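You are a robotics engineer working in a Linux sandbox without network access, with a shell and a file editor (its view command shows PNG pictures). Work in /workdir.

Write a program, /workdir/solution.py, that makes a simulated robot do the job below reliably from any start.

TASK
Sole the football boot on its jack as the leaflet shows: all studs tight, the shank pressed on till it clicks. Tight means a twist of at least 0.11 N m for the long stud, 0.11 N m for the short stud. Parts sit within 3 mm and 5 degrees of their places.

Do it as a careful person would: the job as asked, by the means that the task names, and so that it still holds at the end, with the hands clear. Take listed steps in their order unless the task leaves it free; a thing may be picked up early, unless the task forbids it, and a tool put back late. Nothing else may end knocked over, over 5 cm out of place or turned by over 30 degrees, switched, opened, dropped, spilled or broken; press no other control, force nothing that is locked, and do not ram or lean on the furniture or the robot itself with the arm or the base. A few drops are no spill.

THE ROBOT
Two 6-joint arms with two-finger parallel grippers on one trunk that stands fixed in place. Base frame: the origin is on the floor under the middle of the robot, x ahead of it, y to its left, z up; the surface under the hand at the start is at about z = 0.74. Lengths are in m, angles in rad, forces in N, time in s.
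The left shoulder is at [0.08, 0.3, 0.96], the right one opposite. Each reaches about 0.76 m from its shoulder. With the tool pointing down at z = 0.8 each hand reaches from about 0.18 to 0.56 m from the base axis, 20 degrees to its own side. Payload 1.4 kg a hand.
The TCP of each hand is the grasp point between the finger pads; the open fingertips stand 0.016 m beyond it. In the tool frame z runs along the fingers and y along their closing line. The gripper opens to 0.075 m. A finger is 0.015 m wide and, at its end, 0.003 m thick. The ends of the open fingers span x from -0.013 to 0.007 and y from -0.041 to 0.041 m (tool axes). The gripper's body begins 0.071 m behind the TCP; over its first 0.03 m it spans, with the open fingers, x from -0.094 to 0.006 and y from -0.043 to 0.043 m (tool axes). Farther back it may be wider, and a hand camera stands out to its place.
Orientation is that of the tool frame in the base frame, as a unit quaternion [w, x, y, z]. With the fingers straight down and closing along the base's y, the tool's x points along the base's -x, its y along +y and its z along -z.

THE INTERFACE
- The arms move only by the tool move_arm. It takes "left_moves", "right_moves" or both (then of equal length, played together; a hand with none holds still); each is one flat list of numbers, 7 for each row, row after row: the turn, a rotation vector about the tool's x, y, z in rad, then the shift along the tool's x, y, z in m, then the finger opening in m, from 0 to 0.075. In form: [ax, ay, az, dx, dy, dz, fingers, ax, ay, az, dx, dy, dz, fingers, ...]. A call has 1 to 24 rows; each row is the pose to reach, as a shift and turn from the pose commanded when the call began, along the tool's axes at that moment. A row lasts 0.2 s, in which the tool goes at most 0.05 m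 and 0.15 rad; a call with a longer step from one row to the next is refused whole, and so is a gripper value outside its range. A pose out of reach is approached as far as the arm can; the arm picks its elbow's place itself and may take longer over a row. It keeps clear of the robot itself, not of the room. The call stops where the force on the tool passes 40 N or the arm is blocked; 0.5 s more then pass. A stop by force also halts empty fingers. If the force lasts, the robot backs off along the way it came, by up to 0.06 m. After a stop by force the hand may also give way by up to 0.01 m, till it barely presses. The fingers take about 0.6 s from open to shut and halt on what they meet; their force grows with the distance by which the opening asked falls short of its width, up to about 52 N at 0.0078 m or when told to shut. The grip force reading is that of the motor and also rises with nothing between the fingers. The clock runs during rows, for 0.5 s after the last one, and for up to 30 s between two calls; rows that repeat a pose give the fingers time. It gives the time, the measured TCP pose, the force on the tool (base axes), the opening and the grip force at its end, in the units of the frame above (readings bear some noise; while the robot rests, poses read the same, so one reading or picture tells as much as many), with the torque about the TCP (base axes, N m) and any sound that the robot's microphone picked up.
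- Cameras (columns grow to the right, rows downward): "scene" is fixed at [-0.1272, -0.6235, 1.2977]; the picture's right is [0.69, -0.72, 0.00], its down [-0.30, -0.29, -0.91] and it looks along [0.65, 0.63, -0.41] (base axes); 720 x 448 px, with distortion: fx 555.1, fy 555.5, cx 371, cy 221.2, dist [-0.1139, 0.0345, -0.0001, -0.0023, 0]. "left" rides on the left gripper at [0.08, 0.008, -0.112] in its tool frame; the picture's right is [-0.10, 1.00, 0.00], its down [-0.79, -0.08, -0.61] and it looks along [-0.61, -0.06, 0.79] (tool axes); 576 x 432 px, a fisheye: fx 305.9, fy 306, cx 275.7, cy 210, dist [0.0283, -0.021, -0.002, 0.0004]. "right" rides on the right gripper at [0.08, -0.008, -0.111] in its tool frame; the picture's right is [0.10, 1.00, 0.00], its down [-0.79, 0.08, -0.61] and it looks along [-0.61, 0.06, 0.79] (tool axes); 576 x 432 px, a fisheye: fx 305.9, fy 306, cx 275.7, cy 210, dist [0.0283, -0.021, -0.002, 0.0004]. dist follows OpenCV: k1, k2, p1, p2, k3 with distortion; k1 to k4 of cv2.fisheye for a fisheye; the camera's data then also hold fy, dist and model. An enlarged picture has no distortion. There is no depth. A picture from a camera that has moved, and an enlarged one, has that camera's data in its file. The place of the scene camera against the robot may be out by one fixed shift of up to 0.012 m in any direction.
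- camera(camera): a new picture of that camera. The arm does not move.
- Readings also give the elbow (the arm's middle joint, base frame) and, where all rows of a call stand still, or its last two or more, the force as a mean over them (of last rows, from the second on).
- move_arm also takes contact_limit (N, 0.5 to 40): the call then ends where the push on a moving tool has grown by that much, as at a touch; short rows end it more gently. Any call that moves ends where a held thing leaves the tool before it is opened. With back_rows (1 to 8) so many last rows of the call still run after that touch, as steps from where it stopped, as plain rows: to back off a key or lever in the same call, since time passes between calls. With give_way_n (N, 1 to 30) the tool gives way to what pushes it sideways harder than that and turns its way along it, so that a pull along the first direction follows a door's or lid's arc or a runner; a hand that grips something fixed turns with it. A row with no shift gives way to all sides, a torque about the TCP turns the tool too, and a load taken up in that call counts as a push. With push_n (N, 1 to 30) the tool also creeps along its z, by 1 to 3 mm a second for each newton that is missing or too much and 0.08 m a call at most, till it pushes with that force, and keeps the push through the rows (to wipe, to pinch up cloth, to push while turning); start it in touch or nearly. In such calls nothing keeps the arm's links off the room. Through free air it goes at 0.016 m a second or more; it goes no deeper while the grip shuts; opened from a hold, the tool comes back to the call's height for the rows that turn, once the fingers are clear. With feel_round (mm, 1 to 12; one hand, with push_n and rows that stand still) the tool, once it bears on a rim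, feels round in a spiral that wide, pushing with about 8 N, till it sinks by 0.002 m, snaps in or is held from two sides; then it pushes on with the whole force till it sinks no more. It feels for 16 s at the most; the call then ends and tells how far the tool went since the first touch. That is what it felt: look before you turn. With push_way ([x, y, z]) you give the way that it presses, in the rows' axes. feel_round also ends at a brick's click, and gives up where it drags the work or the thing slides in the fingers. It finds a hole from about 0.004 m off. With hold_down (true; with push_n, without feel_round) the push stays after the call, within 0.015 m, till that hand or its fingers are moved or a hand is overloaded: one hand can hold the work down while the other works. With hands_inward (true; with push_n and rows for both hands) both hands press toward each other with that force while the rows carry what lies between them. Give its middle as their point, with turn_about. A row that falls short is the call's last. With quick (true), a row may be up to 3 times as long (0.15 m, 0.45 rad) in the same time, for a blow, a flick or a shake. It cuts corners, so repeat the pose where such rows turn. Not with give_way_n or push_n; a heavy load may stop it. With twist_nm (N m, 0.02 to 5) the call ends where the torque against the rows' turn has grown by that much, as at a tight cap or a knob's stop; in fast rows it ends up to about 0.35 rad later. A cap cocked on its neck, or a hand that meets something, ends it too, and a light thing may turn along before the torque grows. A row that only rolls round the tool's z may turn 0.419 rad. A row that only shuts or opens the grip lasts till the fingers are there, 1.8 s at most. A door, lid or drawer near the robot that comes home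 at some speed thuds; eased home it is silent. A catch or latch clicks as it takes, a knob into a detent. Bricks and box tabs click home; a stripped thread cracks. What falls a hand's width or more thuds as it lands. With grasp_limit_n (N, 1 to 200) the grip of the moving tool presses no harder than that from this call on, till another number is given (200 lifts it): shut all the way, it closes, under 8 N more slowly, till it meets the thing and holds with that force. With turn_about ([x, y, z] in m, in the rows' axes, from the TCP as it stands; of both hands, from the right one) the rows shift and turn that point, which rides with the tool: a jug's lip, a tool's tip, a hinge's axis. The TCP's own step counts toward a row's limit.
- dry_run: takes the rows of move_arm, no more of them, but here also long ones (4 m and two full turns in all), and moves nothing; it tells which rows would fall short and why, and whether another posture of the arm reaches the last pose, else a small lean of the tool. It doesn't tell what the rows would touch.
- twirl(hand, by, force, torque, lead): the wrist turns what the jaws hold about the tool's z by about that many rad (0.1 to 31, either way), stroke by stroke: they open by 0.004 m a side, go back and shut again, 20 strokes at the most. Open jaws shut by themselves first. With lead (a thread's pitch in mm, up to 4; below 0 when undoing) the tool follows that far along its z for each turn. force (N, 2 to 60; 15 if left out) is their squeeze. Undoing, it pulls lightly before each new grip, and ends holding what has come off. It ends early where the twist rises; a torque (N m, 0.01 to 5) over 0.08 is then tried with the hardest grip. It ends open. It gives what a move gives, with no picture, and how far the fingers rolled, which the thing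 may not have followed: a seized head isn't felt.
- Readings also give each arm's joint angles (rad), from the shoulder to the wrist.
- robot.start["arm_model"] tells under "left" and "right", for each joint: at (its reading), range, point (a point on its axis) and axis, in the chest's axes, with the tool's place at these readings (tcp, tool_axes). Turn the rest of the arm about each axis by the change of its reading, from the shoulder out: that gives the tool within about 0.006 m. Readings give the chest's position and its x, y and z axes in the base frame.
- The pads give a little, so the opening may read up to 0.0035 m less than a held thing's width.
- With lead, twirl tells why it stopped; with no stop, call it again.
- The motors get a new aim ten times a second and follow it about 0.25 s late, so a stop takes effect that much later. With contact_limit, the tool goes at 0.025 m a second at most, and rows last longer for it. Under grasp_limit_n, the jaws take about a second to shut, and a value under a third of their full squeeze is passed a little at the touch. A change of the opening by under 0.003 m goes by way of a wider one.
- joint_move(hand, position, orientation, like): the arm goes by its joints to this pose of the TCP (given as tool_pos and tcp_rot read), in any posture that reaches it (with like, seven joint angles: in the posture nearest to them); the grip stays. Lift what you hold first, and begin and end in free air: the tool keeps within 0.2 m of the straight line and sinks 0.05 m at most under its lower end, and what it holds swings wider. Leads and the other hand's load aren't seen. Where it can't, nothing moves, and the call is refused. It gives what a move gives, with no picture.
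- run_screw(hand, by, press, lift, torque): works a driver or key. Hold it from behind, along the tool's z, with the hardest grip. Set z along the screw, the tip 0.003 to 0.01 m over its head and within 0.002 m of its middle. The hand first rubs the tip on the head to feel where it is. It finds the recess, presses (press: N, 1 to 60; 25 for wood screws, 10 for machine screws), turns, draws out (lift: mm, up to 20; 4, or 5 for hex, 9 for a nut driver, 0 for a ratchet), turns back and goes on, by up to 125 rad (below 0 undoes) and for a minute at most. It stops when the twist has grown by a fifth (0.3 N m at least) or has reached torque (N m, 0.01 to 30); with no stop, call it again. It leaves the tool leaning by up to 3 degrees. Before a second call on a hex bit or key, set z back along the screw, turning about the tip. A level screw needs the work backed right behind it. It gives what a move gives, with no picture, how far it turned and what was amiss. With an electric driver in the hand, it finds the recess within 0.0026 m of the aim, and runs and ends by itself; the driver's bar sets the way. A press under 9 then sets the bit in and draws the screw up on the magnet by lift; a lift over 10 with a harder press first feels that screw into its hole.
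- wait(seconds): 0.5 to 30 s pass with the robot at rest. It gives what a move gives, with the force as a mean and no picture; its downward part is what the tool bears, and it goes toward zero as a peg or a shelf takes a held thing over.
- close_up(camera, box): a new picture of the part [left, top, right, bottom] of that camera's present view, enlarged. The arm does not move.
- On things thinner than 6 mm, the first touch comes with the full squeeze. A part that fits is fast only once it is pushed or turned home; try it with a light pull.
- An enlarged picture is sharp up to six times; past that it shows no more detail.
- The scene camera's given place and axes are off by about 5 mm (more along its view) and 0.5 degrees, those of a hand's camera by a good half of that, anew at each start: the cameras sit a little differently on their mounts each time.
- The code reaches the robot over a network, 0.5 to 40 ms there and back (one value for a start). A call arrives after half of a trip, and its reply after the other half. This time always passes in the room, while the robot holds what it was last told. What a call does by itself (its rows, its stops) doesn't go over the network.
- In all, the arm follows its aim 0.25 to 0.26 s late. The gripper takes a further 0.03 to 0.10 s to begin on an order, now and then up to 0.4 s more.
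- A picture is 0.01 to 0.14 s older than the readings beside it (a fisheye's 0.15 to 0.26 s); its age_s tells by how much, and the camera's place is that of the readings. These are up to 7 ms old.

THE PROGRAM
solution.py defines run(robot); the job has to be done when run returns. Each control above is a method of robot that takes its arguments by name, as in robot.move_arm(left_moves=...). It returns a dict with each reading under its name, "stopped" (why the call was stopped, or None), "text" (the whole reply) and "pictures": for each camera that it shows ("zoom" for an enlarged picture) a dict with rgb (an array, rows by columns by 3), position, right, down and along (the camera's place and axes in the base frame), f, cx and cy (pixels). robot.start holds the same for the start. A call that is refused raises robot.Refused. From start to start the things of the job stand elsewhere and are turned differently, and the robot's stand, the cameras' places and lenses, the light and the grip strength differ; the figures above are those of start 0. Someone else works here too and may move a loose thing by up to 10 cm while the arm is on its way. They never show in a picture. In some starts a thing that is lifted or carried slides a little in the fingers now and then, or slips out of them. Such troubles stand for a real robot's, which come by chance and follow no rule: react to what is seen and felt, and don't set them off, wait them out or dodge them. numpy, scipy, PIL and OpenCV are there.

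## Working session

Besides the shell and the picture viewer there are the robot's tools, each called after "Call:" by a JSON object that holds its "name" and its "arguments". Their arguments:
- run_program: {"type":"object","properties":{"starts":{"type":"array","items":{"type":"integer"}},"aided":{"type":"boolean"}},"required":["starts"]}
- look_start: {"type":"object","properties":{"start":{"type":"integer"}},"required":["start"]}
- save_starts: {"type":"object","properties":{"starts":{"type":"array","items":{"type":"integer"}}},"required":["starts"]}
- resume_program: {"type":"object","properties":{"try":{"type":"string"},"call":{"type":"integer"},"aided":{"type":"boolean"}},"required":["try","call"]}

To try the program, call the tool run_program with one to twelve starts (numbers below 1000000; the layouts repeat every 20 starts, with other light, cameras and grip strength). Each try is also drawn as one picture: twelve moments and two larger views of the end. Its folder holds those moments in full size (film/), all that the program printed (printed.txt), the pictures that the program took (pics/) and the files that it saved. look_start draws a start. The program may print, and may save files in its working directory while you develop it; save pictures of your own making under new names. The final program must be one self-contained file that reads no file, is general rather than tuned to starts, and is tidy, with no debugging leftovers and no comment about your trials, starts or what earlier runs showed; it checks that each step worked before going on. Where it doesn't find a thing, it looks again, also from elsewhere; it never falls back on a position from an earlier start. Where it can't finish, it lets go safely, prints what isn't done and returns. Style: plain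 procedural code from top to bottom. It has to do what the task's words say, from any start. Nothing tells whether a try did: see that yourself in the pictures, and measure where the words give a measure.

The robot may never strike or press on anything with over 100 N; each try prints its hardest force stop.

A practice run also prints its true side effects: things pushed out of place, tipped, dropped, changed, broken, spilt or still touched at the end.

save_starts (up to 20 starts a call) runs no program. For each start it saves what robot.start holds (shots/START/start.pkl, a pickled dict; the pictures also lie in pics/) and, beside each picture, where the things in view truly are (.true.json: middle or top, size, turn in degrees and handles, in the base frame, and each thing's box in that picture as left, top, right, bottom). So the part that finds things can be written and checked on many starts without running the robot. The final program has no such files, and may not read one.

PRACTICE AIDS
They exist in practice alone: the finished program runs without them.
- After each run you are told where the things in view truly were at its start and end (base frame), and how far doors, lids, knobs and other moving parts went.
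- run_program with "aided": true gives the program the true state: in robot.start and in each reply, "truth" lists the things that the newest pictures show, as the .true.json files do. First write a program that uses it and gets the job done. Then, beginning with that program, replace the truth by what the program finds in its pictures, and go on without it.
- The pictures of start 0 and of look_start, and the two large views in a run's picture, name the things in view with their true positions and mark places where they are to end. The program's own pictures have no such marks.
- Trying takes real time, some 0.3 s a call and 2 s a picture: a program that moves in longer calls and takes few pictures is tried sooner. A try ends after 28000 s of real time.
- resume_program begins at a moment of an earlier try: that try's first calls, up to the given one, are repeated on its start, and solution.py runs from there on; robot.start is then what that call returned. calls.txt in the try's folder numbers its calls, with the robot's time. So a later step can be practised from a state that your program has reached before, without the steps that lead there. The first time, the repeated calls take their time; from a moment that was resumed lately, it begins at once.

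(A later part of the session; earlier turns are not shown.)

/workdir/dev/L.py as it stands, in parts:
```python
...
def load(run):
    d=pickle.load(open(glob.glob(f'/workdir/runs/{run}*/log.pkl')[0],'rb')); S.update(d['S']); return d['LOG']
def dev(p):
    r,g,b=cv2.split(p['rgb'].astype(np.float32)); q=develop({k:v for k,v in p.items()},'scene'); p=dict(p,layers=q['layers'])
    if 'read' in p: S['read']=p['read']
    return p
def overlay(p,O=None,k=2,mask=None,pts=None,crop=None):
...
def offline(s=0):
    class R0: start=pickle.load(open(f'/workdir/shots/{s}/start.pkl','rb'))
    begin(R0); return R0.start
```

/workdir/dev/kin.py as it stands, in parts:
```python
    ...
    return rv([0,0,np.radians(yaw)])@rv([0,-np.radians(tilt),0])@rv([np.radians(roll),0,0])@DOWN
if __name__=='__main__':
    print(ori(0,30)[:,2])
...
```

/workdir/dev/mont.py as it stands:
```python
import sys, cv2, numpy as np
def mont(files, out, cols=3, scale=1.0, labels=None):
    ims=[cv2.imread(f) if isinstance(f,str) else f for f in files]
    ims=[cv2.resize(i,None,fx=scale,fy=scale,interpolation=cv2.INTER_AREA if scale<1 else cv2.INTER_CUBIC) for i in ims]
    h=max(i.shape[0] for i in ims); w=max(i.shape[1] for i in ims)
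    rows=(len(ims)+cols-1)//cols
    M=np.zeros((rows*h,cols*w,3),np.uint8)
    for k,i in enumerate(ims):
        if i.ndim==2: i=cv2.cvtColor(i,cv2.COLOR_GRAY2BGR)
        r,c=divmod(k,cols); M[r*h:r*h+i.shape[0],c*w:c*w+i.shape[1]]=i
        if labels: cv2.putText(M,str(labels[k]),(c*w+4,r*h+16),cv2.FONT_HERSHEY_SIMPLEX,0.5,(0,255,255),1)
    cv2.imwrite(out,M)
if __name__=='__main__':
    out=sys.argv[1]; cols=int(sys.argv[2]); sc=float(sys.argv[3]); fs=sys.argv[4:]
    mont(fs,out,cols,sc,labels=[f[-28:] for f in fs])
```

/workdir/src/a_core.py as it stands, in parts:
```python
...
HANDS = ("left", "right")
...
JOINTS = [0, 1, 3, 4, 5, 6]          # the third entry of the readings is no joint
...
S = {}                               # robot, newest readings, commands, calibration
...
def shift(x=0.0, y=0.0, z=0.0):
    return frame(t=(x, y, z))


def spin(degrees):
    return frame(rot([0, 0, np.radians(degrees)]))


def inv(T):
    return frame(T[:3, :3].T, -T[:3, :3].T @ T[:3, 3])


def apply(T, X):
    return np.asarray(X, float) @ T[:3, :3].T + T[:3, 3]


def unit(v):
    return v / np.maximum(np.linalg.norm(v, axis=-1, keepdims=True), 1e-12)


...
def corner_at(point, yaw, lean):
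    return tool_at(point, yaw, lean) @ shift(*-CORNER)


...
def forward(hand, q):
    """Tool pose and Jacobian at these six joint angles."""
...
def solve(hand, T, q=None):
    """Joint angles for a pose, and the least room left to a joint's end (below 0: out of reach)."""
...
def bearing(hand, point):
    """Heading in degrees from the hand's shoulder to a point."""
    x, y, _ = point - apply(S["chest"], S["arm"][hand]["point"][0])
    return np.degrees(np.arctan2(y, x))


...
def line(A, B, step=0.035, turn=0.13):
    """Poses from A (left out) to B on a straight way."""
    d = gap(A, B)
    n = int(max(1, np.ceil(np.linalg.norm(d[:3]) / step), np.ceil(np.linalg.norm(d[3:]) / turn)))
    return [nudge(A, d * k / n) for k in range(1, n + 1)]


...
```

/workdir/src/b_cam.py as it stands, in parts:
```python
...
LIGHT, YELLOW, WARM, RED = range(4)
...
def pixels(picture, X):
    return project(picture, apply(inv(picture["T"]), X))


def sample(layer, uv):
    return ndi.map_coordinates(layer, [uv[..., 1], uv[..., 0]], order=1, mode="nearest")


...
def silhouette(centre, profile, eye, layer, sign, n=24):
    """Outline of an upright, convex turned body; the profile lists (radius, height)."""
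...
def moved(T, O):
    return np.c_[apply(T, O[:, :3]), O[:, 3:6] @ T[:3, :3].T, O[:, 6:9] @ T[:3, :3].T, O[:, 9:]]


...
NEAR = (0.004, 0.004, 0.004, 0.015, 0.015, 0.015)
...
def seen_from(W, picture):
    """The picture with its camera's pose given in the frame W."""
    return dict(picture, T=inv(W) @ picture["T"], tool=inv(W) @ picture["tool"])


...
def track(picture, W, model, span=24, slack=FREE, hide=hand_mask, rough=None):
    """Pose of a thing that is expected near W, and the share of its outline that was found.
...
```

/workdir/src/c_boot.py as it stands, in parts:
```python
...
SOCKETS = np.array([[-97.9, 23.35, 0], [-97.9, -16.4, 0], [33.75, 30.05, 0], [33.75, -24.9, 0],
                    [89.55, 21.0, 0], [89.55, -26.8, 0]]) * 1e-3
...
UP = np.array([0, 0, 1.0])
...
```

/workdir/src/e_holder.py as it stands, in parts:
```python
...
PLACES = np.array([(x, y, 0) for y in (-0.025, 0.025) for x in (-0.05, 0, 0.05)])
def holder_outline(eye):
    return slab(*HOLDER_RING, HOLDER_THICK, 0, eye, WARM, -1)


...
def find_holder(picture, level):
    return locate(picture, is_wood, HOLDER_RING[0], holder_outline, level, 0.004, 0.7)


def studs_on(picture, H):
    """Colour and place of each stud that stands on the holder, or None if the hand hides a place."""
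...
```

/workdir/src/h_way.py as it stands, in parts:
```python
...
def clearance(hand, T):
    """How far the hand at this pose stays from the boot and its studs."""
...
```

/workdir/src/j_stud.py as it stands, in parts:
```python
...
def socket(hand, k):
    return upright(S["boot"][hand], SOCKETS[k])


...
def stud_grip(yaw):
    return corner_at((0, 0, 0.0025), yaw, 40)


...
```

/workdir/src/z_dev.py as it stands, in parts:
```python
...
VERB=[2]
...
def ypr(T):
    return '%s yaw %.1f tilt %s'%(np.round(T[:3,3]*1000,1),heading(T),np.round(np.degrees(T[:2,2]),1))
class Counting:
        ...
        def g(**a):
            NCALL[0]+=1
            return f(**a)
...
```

View /workdir/dev/m1.png

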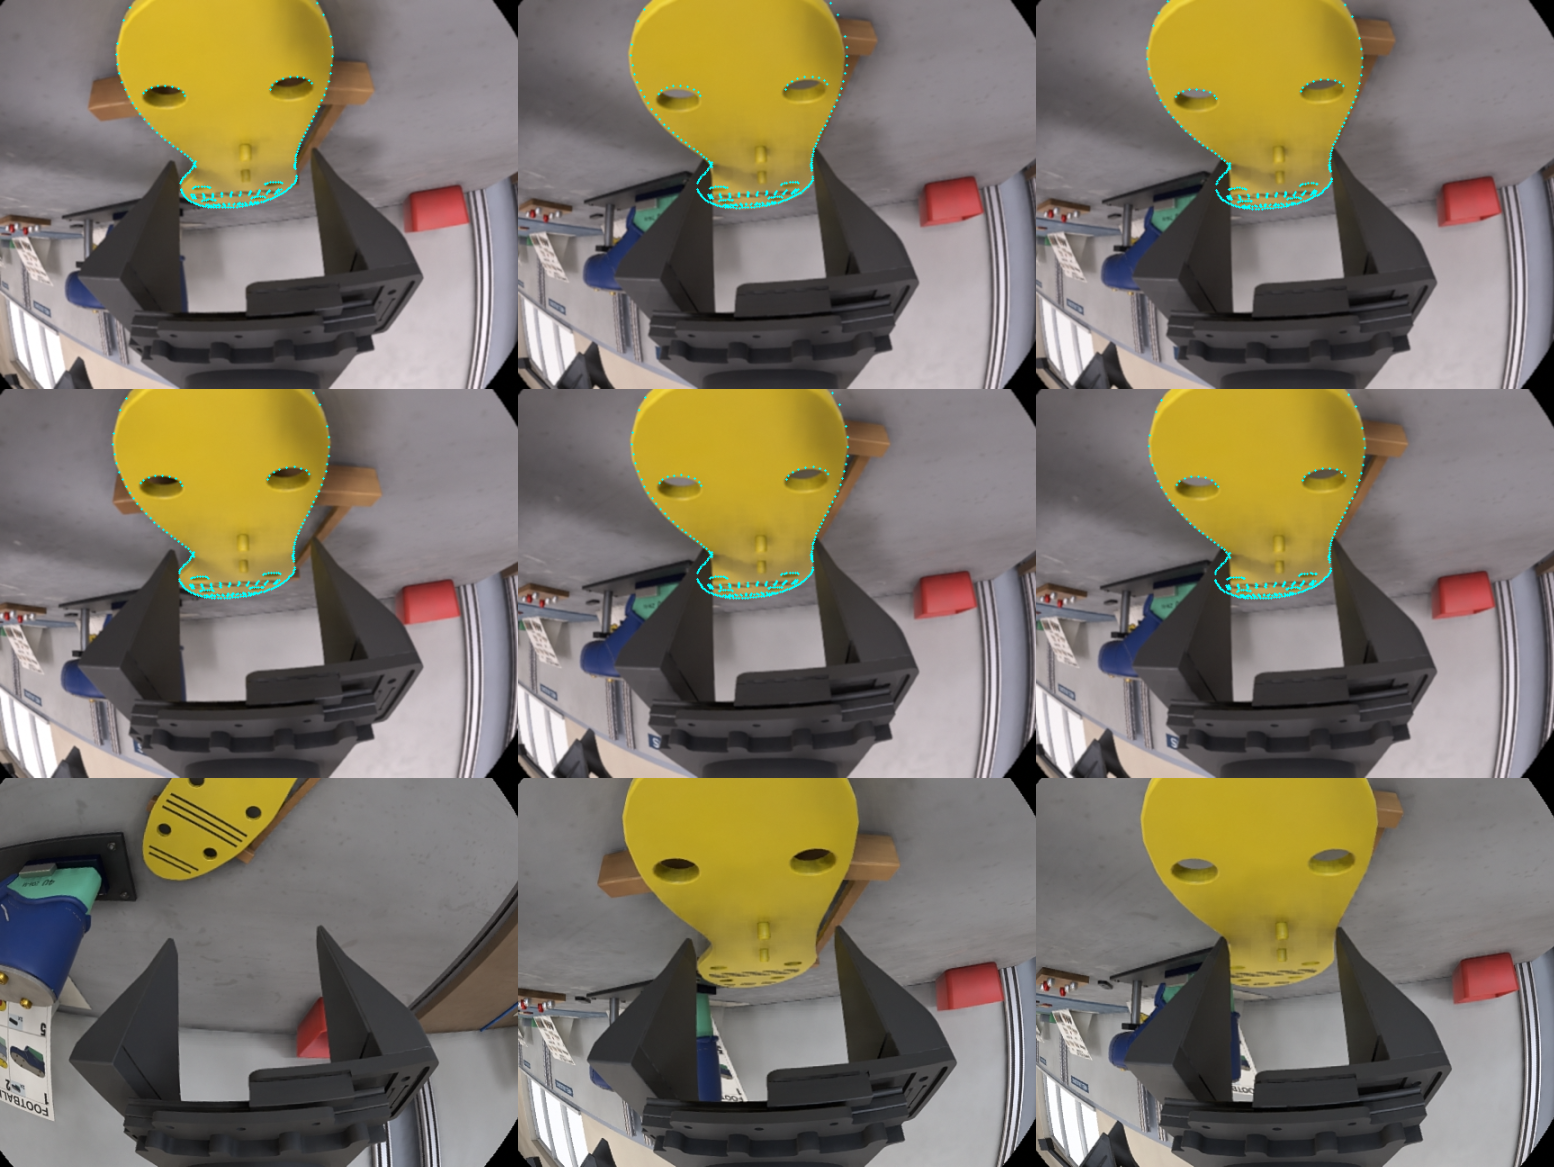

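```bash
cd /workdir/dev && cat > k4.py <<'EOF'
from L import *
offline(0); W=shift(.538,.087,.908)@spin(-90); S['boot']={h:W for h in HANDS}
print(np.array(S['arm']['left']['range'])[JOINTS].T)
for hand,k in (('left',0),('left',2),('right',3),('right',4)):
    b=bearing(hand,socket(hand,k)[:3,3]); print(hand,k,'bearing',round(b))
    for d in range(-80,81,20):
        T=socket(hand,k)@stud_grip(b+d); q,r=solve(hand,T); J=forward(hand,q)[1]
        q2,r2=solve(hand,shift(z=.05)@T)
        print('  ',d,np.round(q,2),'room %.2f %.2f'%(r,r2),'sv %.3f'%np.linalg.svd(J*np.array([1,1,1,.3,.3,.3])[:,None])[1][-1],'dq/dz',np.round(np.abs(np.linalg.solve(J,[0,0,1,0,0,0])).max(),1))
P=np.array([.595,-.109,.742]); print('shank',bearing('right',P))
for lean in (35,48):
  for y in (-40,-20,0,20,34,50,70,84):
    T=corner_at(P,y,lean); q,r=solve('right',T); J=forward('right',q)[1]
    print(lean,y,np.round(q,2),'room %.2f'%r,'sv %.3f'%np.linalg.svd(J*np.array([1,1,1,.3,.3,.3])[:,None])[1][-1],'clear %.3f %.3f'%(clearance('right',T),clearance('right',shift(z=.05)@T)))
EOF
python k4.py
```

```text
[[-2.58309 -1.53589  0.03491 -1.53589  0.03491 -2.05949]
 [ 3.01942  2.05949  3.05433  1.53589  3.10669  2.05949]]
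left 0 bearing -13
   -80 [ 0.07  1.22  0.35  1.54  0.87 -1.54] room -0.05 -0.09 sv 0.009 dq/dz 20.7
   -60 [ 0.08  0.78  1.01  1.05  0.93 -1.09] room 0.49 0.25 sv 0.055 dq/dz 4.2
   -40 [ 0.11  0.6   1.33  0.68  1.09 -0.68] room 0.86 0.66 sv 0.075 dq/dz 3.7
   -20 [ 0.16  0.51  1.5   0.48  1.31 -0.32] room 1.06 0.87 sv 0.086 dq/dz 3.6
   0 [0.23 0.48 1.55 0.41 1.57 0.  ] room 1.12 0.94 sv 0.089 dq/dz 3.6
   20 [0.29 0.51 1.5  0.48 1.83 0.32] room 1.06 0.87 sv 0.086 dq/dz 3.6
   40 [0.34 0.6  1.33 0.68 2.05 0.68] room 0.86 0.66 sv 0.075 dq/dz 3.7
   60 [0.37 0.78 1.01 1.05 2.21 1.09] room 0.49 0.25 sv 0.055 dq/dz 4.2
   80 [0.38 1.22 0.35 1.54 2.27 1.54] room -0.05 -0.09 sv 0.009 dq/dz 20.7
left 2 bearing -26
   -80 [ 0.31  1.5   0.35  1.54  0.87 -1.51] room -0.22 -0.25 sv 0.009 dq/dz 2.6
   -60 [ 0.32  1.25  0.35  1.48  0.94 -1.07] room -0.11 -0.18 sv 0.009 dq/dz 18.7
   -40 [ 0.35  0.85  0.92  0.84  1.09 -0.67] room 0.57 0.25 sv 0.050 dq/dz 4.4
   -20 [ 0.4   0.72  1.16  0.61  1.32 -0.32] room 0.81 0.59 sv 0.066 dq/dz 3.7
   0 [0.45 0.69 1.22 0.53 1.57 0.  ] room 0.87 0.68 sv 0.071 dq/dz 3.7
   20 [0.51 0.72 1.16 0.61 1.83 0.32] room 0.81 0.59 sv 0.066 dq/dz 3.7
   40 [0.55 0.85 0.92 0.84 2.05 0.67] room 0.57 0.25 sv 0.050 dq/dz 4.4
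   60 [0.58 1.25 0.35 1.48 2.21 1.07] room -0.11 -0.18 sv 0.009 dq/dz 18.6
   80 [0.59 1.5  0.35 1.54 2.27 1.51] room -0.22 -0.25 sv 0.009 dq/dz 2.6
right 3 bearing 38
   -80 [0.8  1.54 0.35 1.54 2.27 1.5 ] room -0.24 -0.27 sv 0.009 dq/dz 2.6
   -60 [0.79 1.3  0.35 1.54 2.2  1.07] room -0.19 -0.21 sv 0.009 dq/dz 15.3
   -40 [0.76 0.91 0.81 0.89 2.05 0.66] room 0.46 -0.01 sv 0.043 dq/dz 5.2
   -20 [0.72 0.77 1.07 0.64 1.83 0.32] room 0.72 0.49 sv 0.061 dq/dz 3.8
   0 [0.66 0.73 1.15 0.56 1.57 0.  ] room 0.80 0.58 sv 0.067 dq/dz 3.7
   20 [ 0.61  0.77  1.07  0.64  1.32 -0.32] room 0.72 0.49 sv 0.061 dq/dz 3.8
   40 [ 0.56  0.91  0.81  0.89  1.09 -0.66] room 0.46 -0.01 sv 0.043 dq/dz 5.2
   60 [ 0.54  1.3   0.35  1.54  0.94 -1.06] room -0.19 -0.21 sv 0.009 dq/dz 15.3
   80 [ 0.53  1.54  0.35  1.54  0.88 -1.5 ] room -0.24 -0.27 sv 0.009 dq/dz 2.6
right 4 bearing 31
   -80 [0.67 1.56 0.35 1.54 2.27 1.5 ] room -0.26 -0.28 sv 0.009 dq/dz 3.4
   -60 [0.66 1.37 0.35 1.54 2.2  1.06] room -0.20 -0.23 sv 0.009 dq/dz 10.3
   -40 [0.63 0.96 0.72 0.93 2.05 0.66] room 0.37 -0.09 sv 0.037 dq/dz 6.0
   -20 [0.59 0.8  1.02 0.66 1.83 0.31] room 0.67 0.41 sv 0.058 dq/dz 3.9
   0 [0.54 0.76 1.09 0.59 1.57 0.  ] room 0.74 0.52 sv 0.063 dq/dz 3.8
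   20 [ 0.48  0.8   1.02  0.66  1.32 -0.31] room 0.67 0.41 sv 0.058 dq/dz 3.9
   40 [ 0.44  0.96  0.72  0.93  1.09 -0.66] room 0.37 -0.09 sv 0.037 dq/dz 6.0
   60 [ 0.41  1.37  0.35  1.54  0.94 -1.06] room -0.20 -0.23 sv 0.009 dq/dz 10.4
   80 [ 0.4   1.56  0.35  1.54  0.88 -1.5 ] room -0.26 -0.28 sv 0.009 dq/dz 3.4
shank 19.647039477917694
35 -40 [0.44 1.26 0.76 0.85 2.12 1.06] room 0.41 sv 0.039 clear -0.032 -0.032
35 -20 [0.42 1.09 1.11 0.47 1.98 0.67] room 0.76 sv 0.063 clear -0.013 -0.013
35 0 [0.38 1.02 1.27 0.27 1.79 0.32] room 0.92 sv 0.075 clear -0.002 -0.002
35 20 [ 0.34  1.    1.32  0.21  1.57 -0.01] room 0.97 sv 0.078 clear 0.016 0.016
35 34 [ 0.31  1.01  1.3   0.25  1.41 -0.23] room 0.95 sv 0.076 clear 0.021 0.021
35 50 [ 0.28  1.05  1.2   0.36  1.24 -0.5 ] room 0.85 sv 0.070 clear 0.017 0.017
35 70 [ 0.25  1.16  0.96  0.65  1.08 -0.88] room 0.61 sv 0.053 clear 0.011 0.011
35 84 [ 0.24  1.33  0.61  0.98  1.   -1.16] room 0.26 sv 0.028 clear 0.014 0.014
48 -40 [0.51 1.17 1.02 0.58 2.34 1.06] room 0.67 sv 0.054 clear -0.038 -0.029
48 -20 [0.47 1.   1.42 0.08 2.15 0.63] room 0.96 sv 0.080 clear -0.027 -0.027
48 0 [ 0.42  0.92  1.6  -0.18  1.88  0.29] room 1.13 sv 0.094 clear -0.002 -0.002
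48 20 [ 0.34  0.9   1.66 -0.26  1.57 -0.  ] room 1.16 sv 0.099 clear 0.015 0.015
48 34 [ 0.29  0.91  1.63 -0.22  1.35 -0.21] room 1.14 sv 0.097 clear 0.020 0.020
48 50 [ 0.24  0.96  1.52 -0.07  1.11 -0.46] room 1.08 sv 0.088 clear 0.022 0.022
48 70 [ 0.19  1.07  1.24  0.31  0.88 -0.84] room 0.84 sv 0.068 clear 0.032 0.032
48 84 [ 0.17  1.24  0.87  0.74  0.77 -1.17] room 0.52 sv 0.044 clear 0.043 0.043
```

```bash
cd /workdir/dev && cat > s4.py <<'EOF'
from L import *
VERB[0]=0
ims=[]
PROFILE=np.array([[8,0],[8,7.5],[4.5,18]])*1e-3
for run,a,b in (('026_start2',56,59),('026_start4',48,51),('026_start2',30,36)):
    LOG=load(run)
    p=dev(LOG[a]); H=find_holder(p,.754); st=studs_on(p,H)
    for i in range(a+1,b+1):
        p=dev(LOG[i]); H,sh=track(p,H,holder_outline)
    print(run,ypr(H),sh)
    eye=apply(inv(H),p['T'][:3,3])
    O=[holder_outline(eye)]+[silhouette(c,PROFILE,eye,RED,-1,40) for c in PLACES]
    ims.append(overlay(p,moved(H,np.vstack(O)),k=4,crop=(pixels(p,H[:3,3]),(190,95))))
mont(ims,'m1.png',1,.75)
EOF
python s4.py
```

```text
 locate holder_outline [ 448.3 -196.   752.9] yaw 85.4 tilt [ 1.5 -2.2] 0.83 1.0 0.0005483007080905083
 locate holder_outline [ 448.3 -196.   752.9] yaw 85.4 tilt [ 1.5 -2.2] 0.73 1.0 0.0005479189247629199
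 locate holder_outline [ 448.3 -196.   753. ] yaw 85.4 tilt [ 1.5 -2.2] 0.76 1.0 0.0005487690358709016
026_start2 [ 449.7 -200.2  757.4] yaw 86.2 tilt [ 1.4 -2.6] 0.8846153846153846
 locate holder_outline [ 405.1 -191.3  751.2] yaw 124.2 tilt [1.3 0.8] 0.81 1.0 0.00045893024714150884
 locate holder_outline [ 405.1 -191.3  751.2] yaw 124.2 tilt [1.3 0.8] 0.79 1.0 0.00045907562401497205
 locate holder_outline [ 405.1 -191.3  751.2] yaw 124.2 tilt [1.3 0.8] 0.71 1.0 0.0004588512059871893
026_start4 [ 407.2 -193.4  751.8] yaw 123.7 tilt [1.1 0.7] 0.7021276595744681
 locate holder_outline [ 450.  -216.   761.5] yaw 89.3 tilt [1.2 2.9] 0.66 0.97 0.0004982580114023026
 locate holder_outline [ 450.  -216.   761.5] yaw 89.3 tilt [1.2 2.9] 0.53 0.96 0.000499357324511069
 locate holder_outline [ 450.  -216.   761.5] yaw 89.3 tilt [1.2 2.9] 0.77 0.97 0.0004985637607077627
026_start2 [ 450.3 -211.6  761.3] yaw 89.1 tilt [1.2 2.9] 0.8320610687022901
```

View /workdir/dev/m1.png

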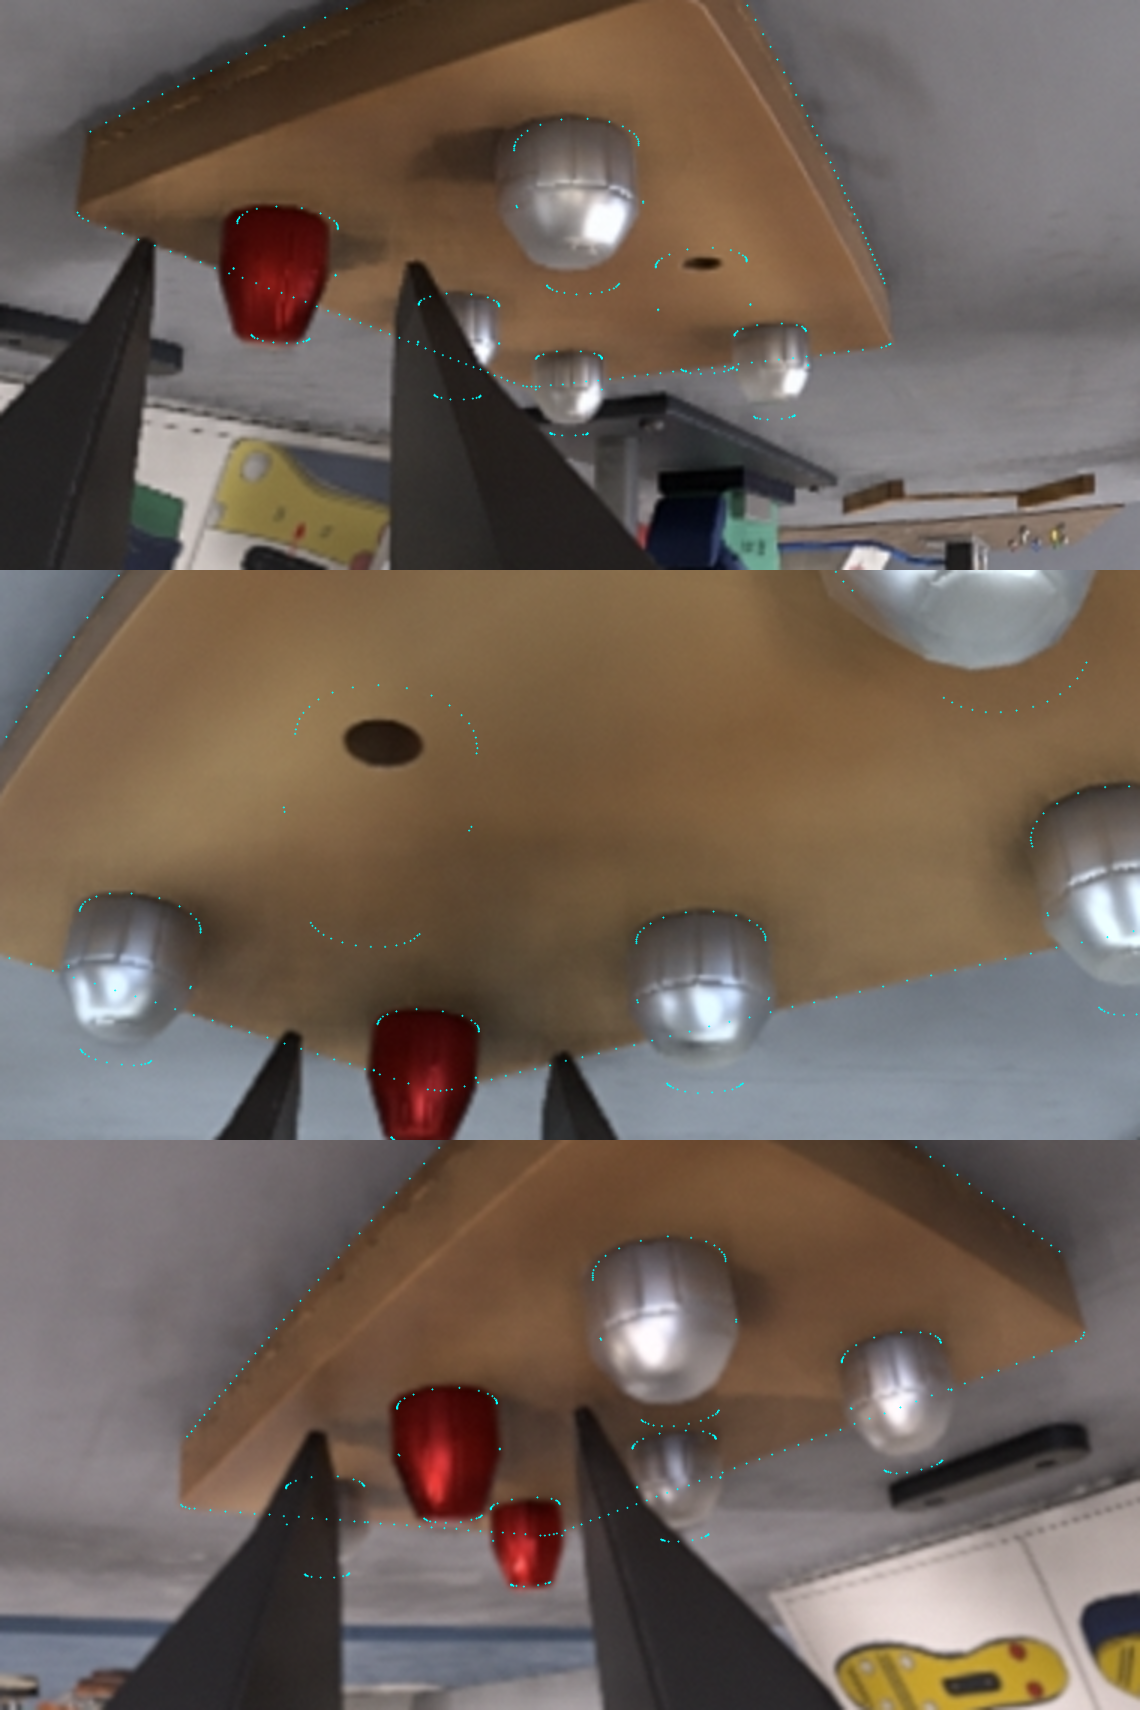

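```bash
cd /workdir/dev && cat > s5.py <<'EOF'
from L import *
VERB[0]=0
def beside(picture,dbg=None):
    across = unit(np.cross(UP, picture["T"][:3, 3]))
    sides, heights = np.arange(-100, 101) * 1e-4, np.arange(-8, 17) * 2.5e-4
    uv = pixels(picture, sides[:, None] * across + heights[:, None, None] * UP)
    r, b = (sample(picture["rgb"][..., c].astype(float), uv) for c in (0, 2))
    grey = np.clip(1.25 - 2.2 * np.abs(r - b) / (r + 8), 0, 1)
    inside, flank = ndi.uniform_filter(grey, (6, 41)), ndi.uniform_filter(grey, (6, 13))
    score = (inside - np.maximum(np.roll(flank, 31, 1), np.roll(flank, -31, 1)))[:, 38:-38]
    row, column = np.unravel_index(score.argmax(), score.shape)
    if dbg is not None:
        im=np.dstack([sample(picture["rgb"][..., c].astype(float), uv) for c in (2,1,0)]); g=np.dstack([grey*255]*3)
        im=cv2.resize(np.vstack([im[::-1],g[::-1]]).astype(np.uint8),None,fx=1.9,fy=4.75)
        cv2.circle(im,(int((column+38)*1.9),int((24.5-row)*4.75)),3,(255,0,255),-1); cv2.line(im,(190,0),(190,20),(255,255,0))
        cv2.putText(im,'%.1f %.2f'%(sides[column+38]*1000,score.max()),(5,135),0,.5,(0,0,255),1); dbg.append(im)
    return across, sides[column + 38], score.max()
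if __name__=='__main__':
  ims=[]
  for run,idx,k in (('019',range(6,24),5),('020',range(0,8),5),('026_start2',(45,46,47),0),('026_start2',(66,67),3),('026_start4',(74,75,81,82,83),1)):
    LOG=load(run); S['empty']=list(range(6))
    for i in idx:
        if i>=len(LOG): continue
        p=dev(LOG[i]); 
        if p.get('model')=='fisheye': continue
        if run<'026': W=S['W'] if p['camera']=='right' else S['WL']
        else:
            j=max(j for j in range(i) if LOG[j]['camera']==p['camera'] and LOG[j].get('model')=='fisheye')
            W=track(dev(LOG[j]),S['boot'][p['camera']],sole_outline,rough=plate_rim)[0]
        W,sh=track(p,W,sole_outline,12,NEAR)
        beside(seen_from(W@shift(*SOCKETS[k]),p),ims)
  mont(ims,'m1.png',4,1)
EOF
python s5.py
```

```text
(no output)
```

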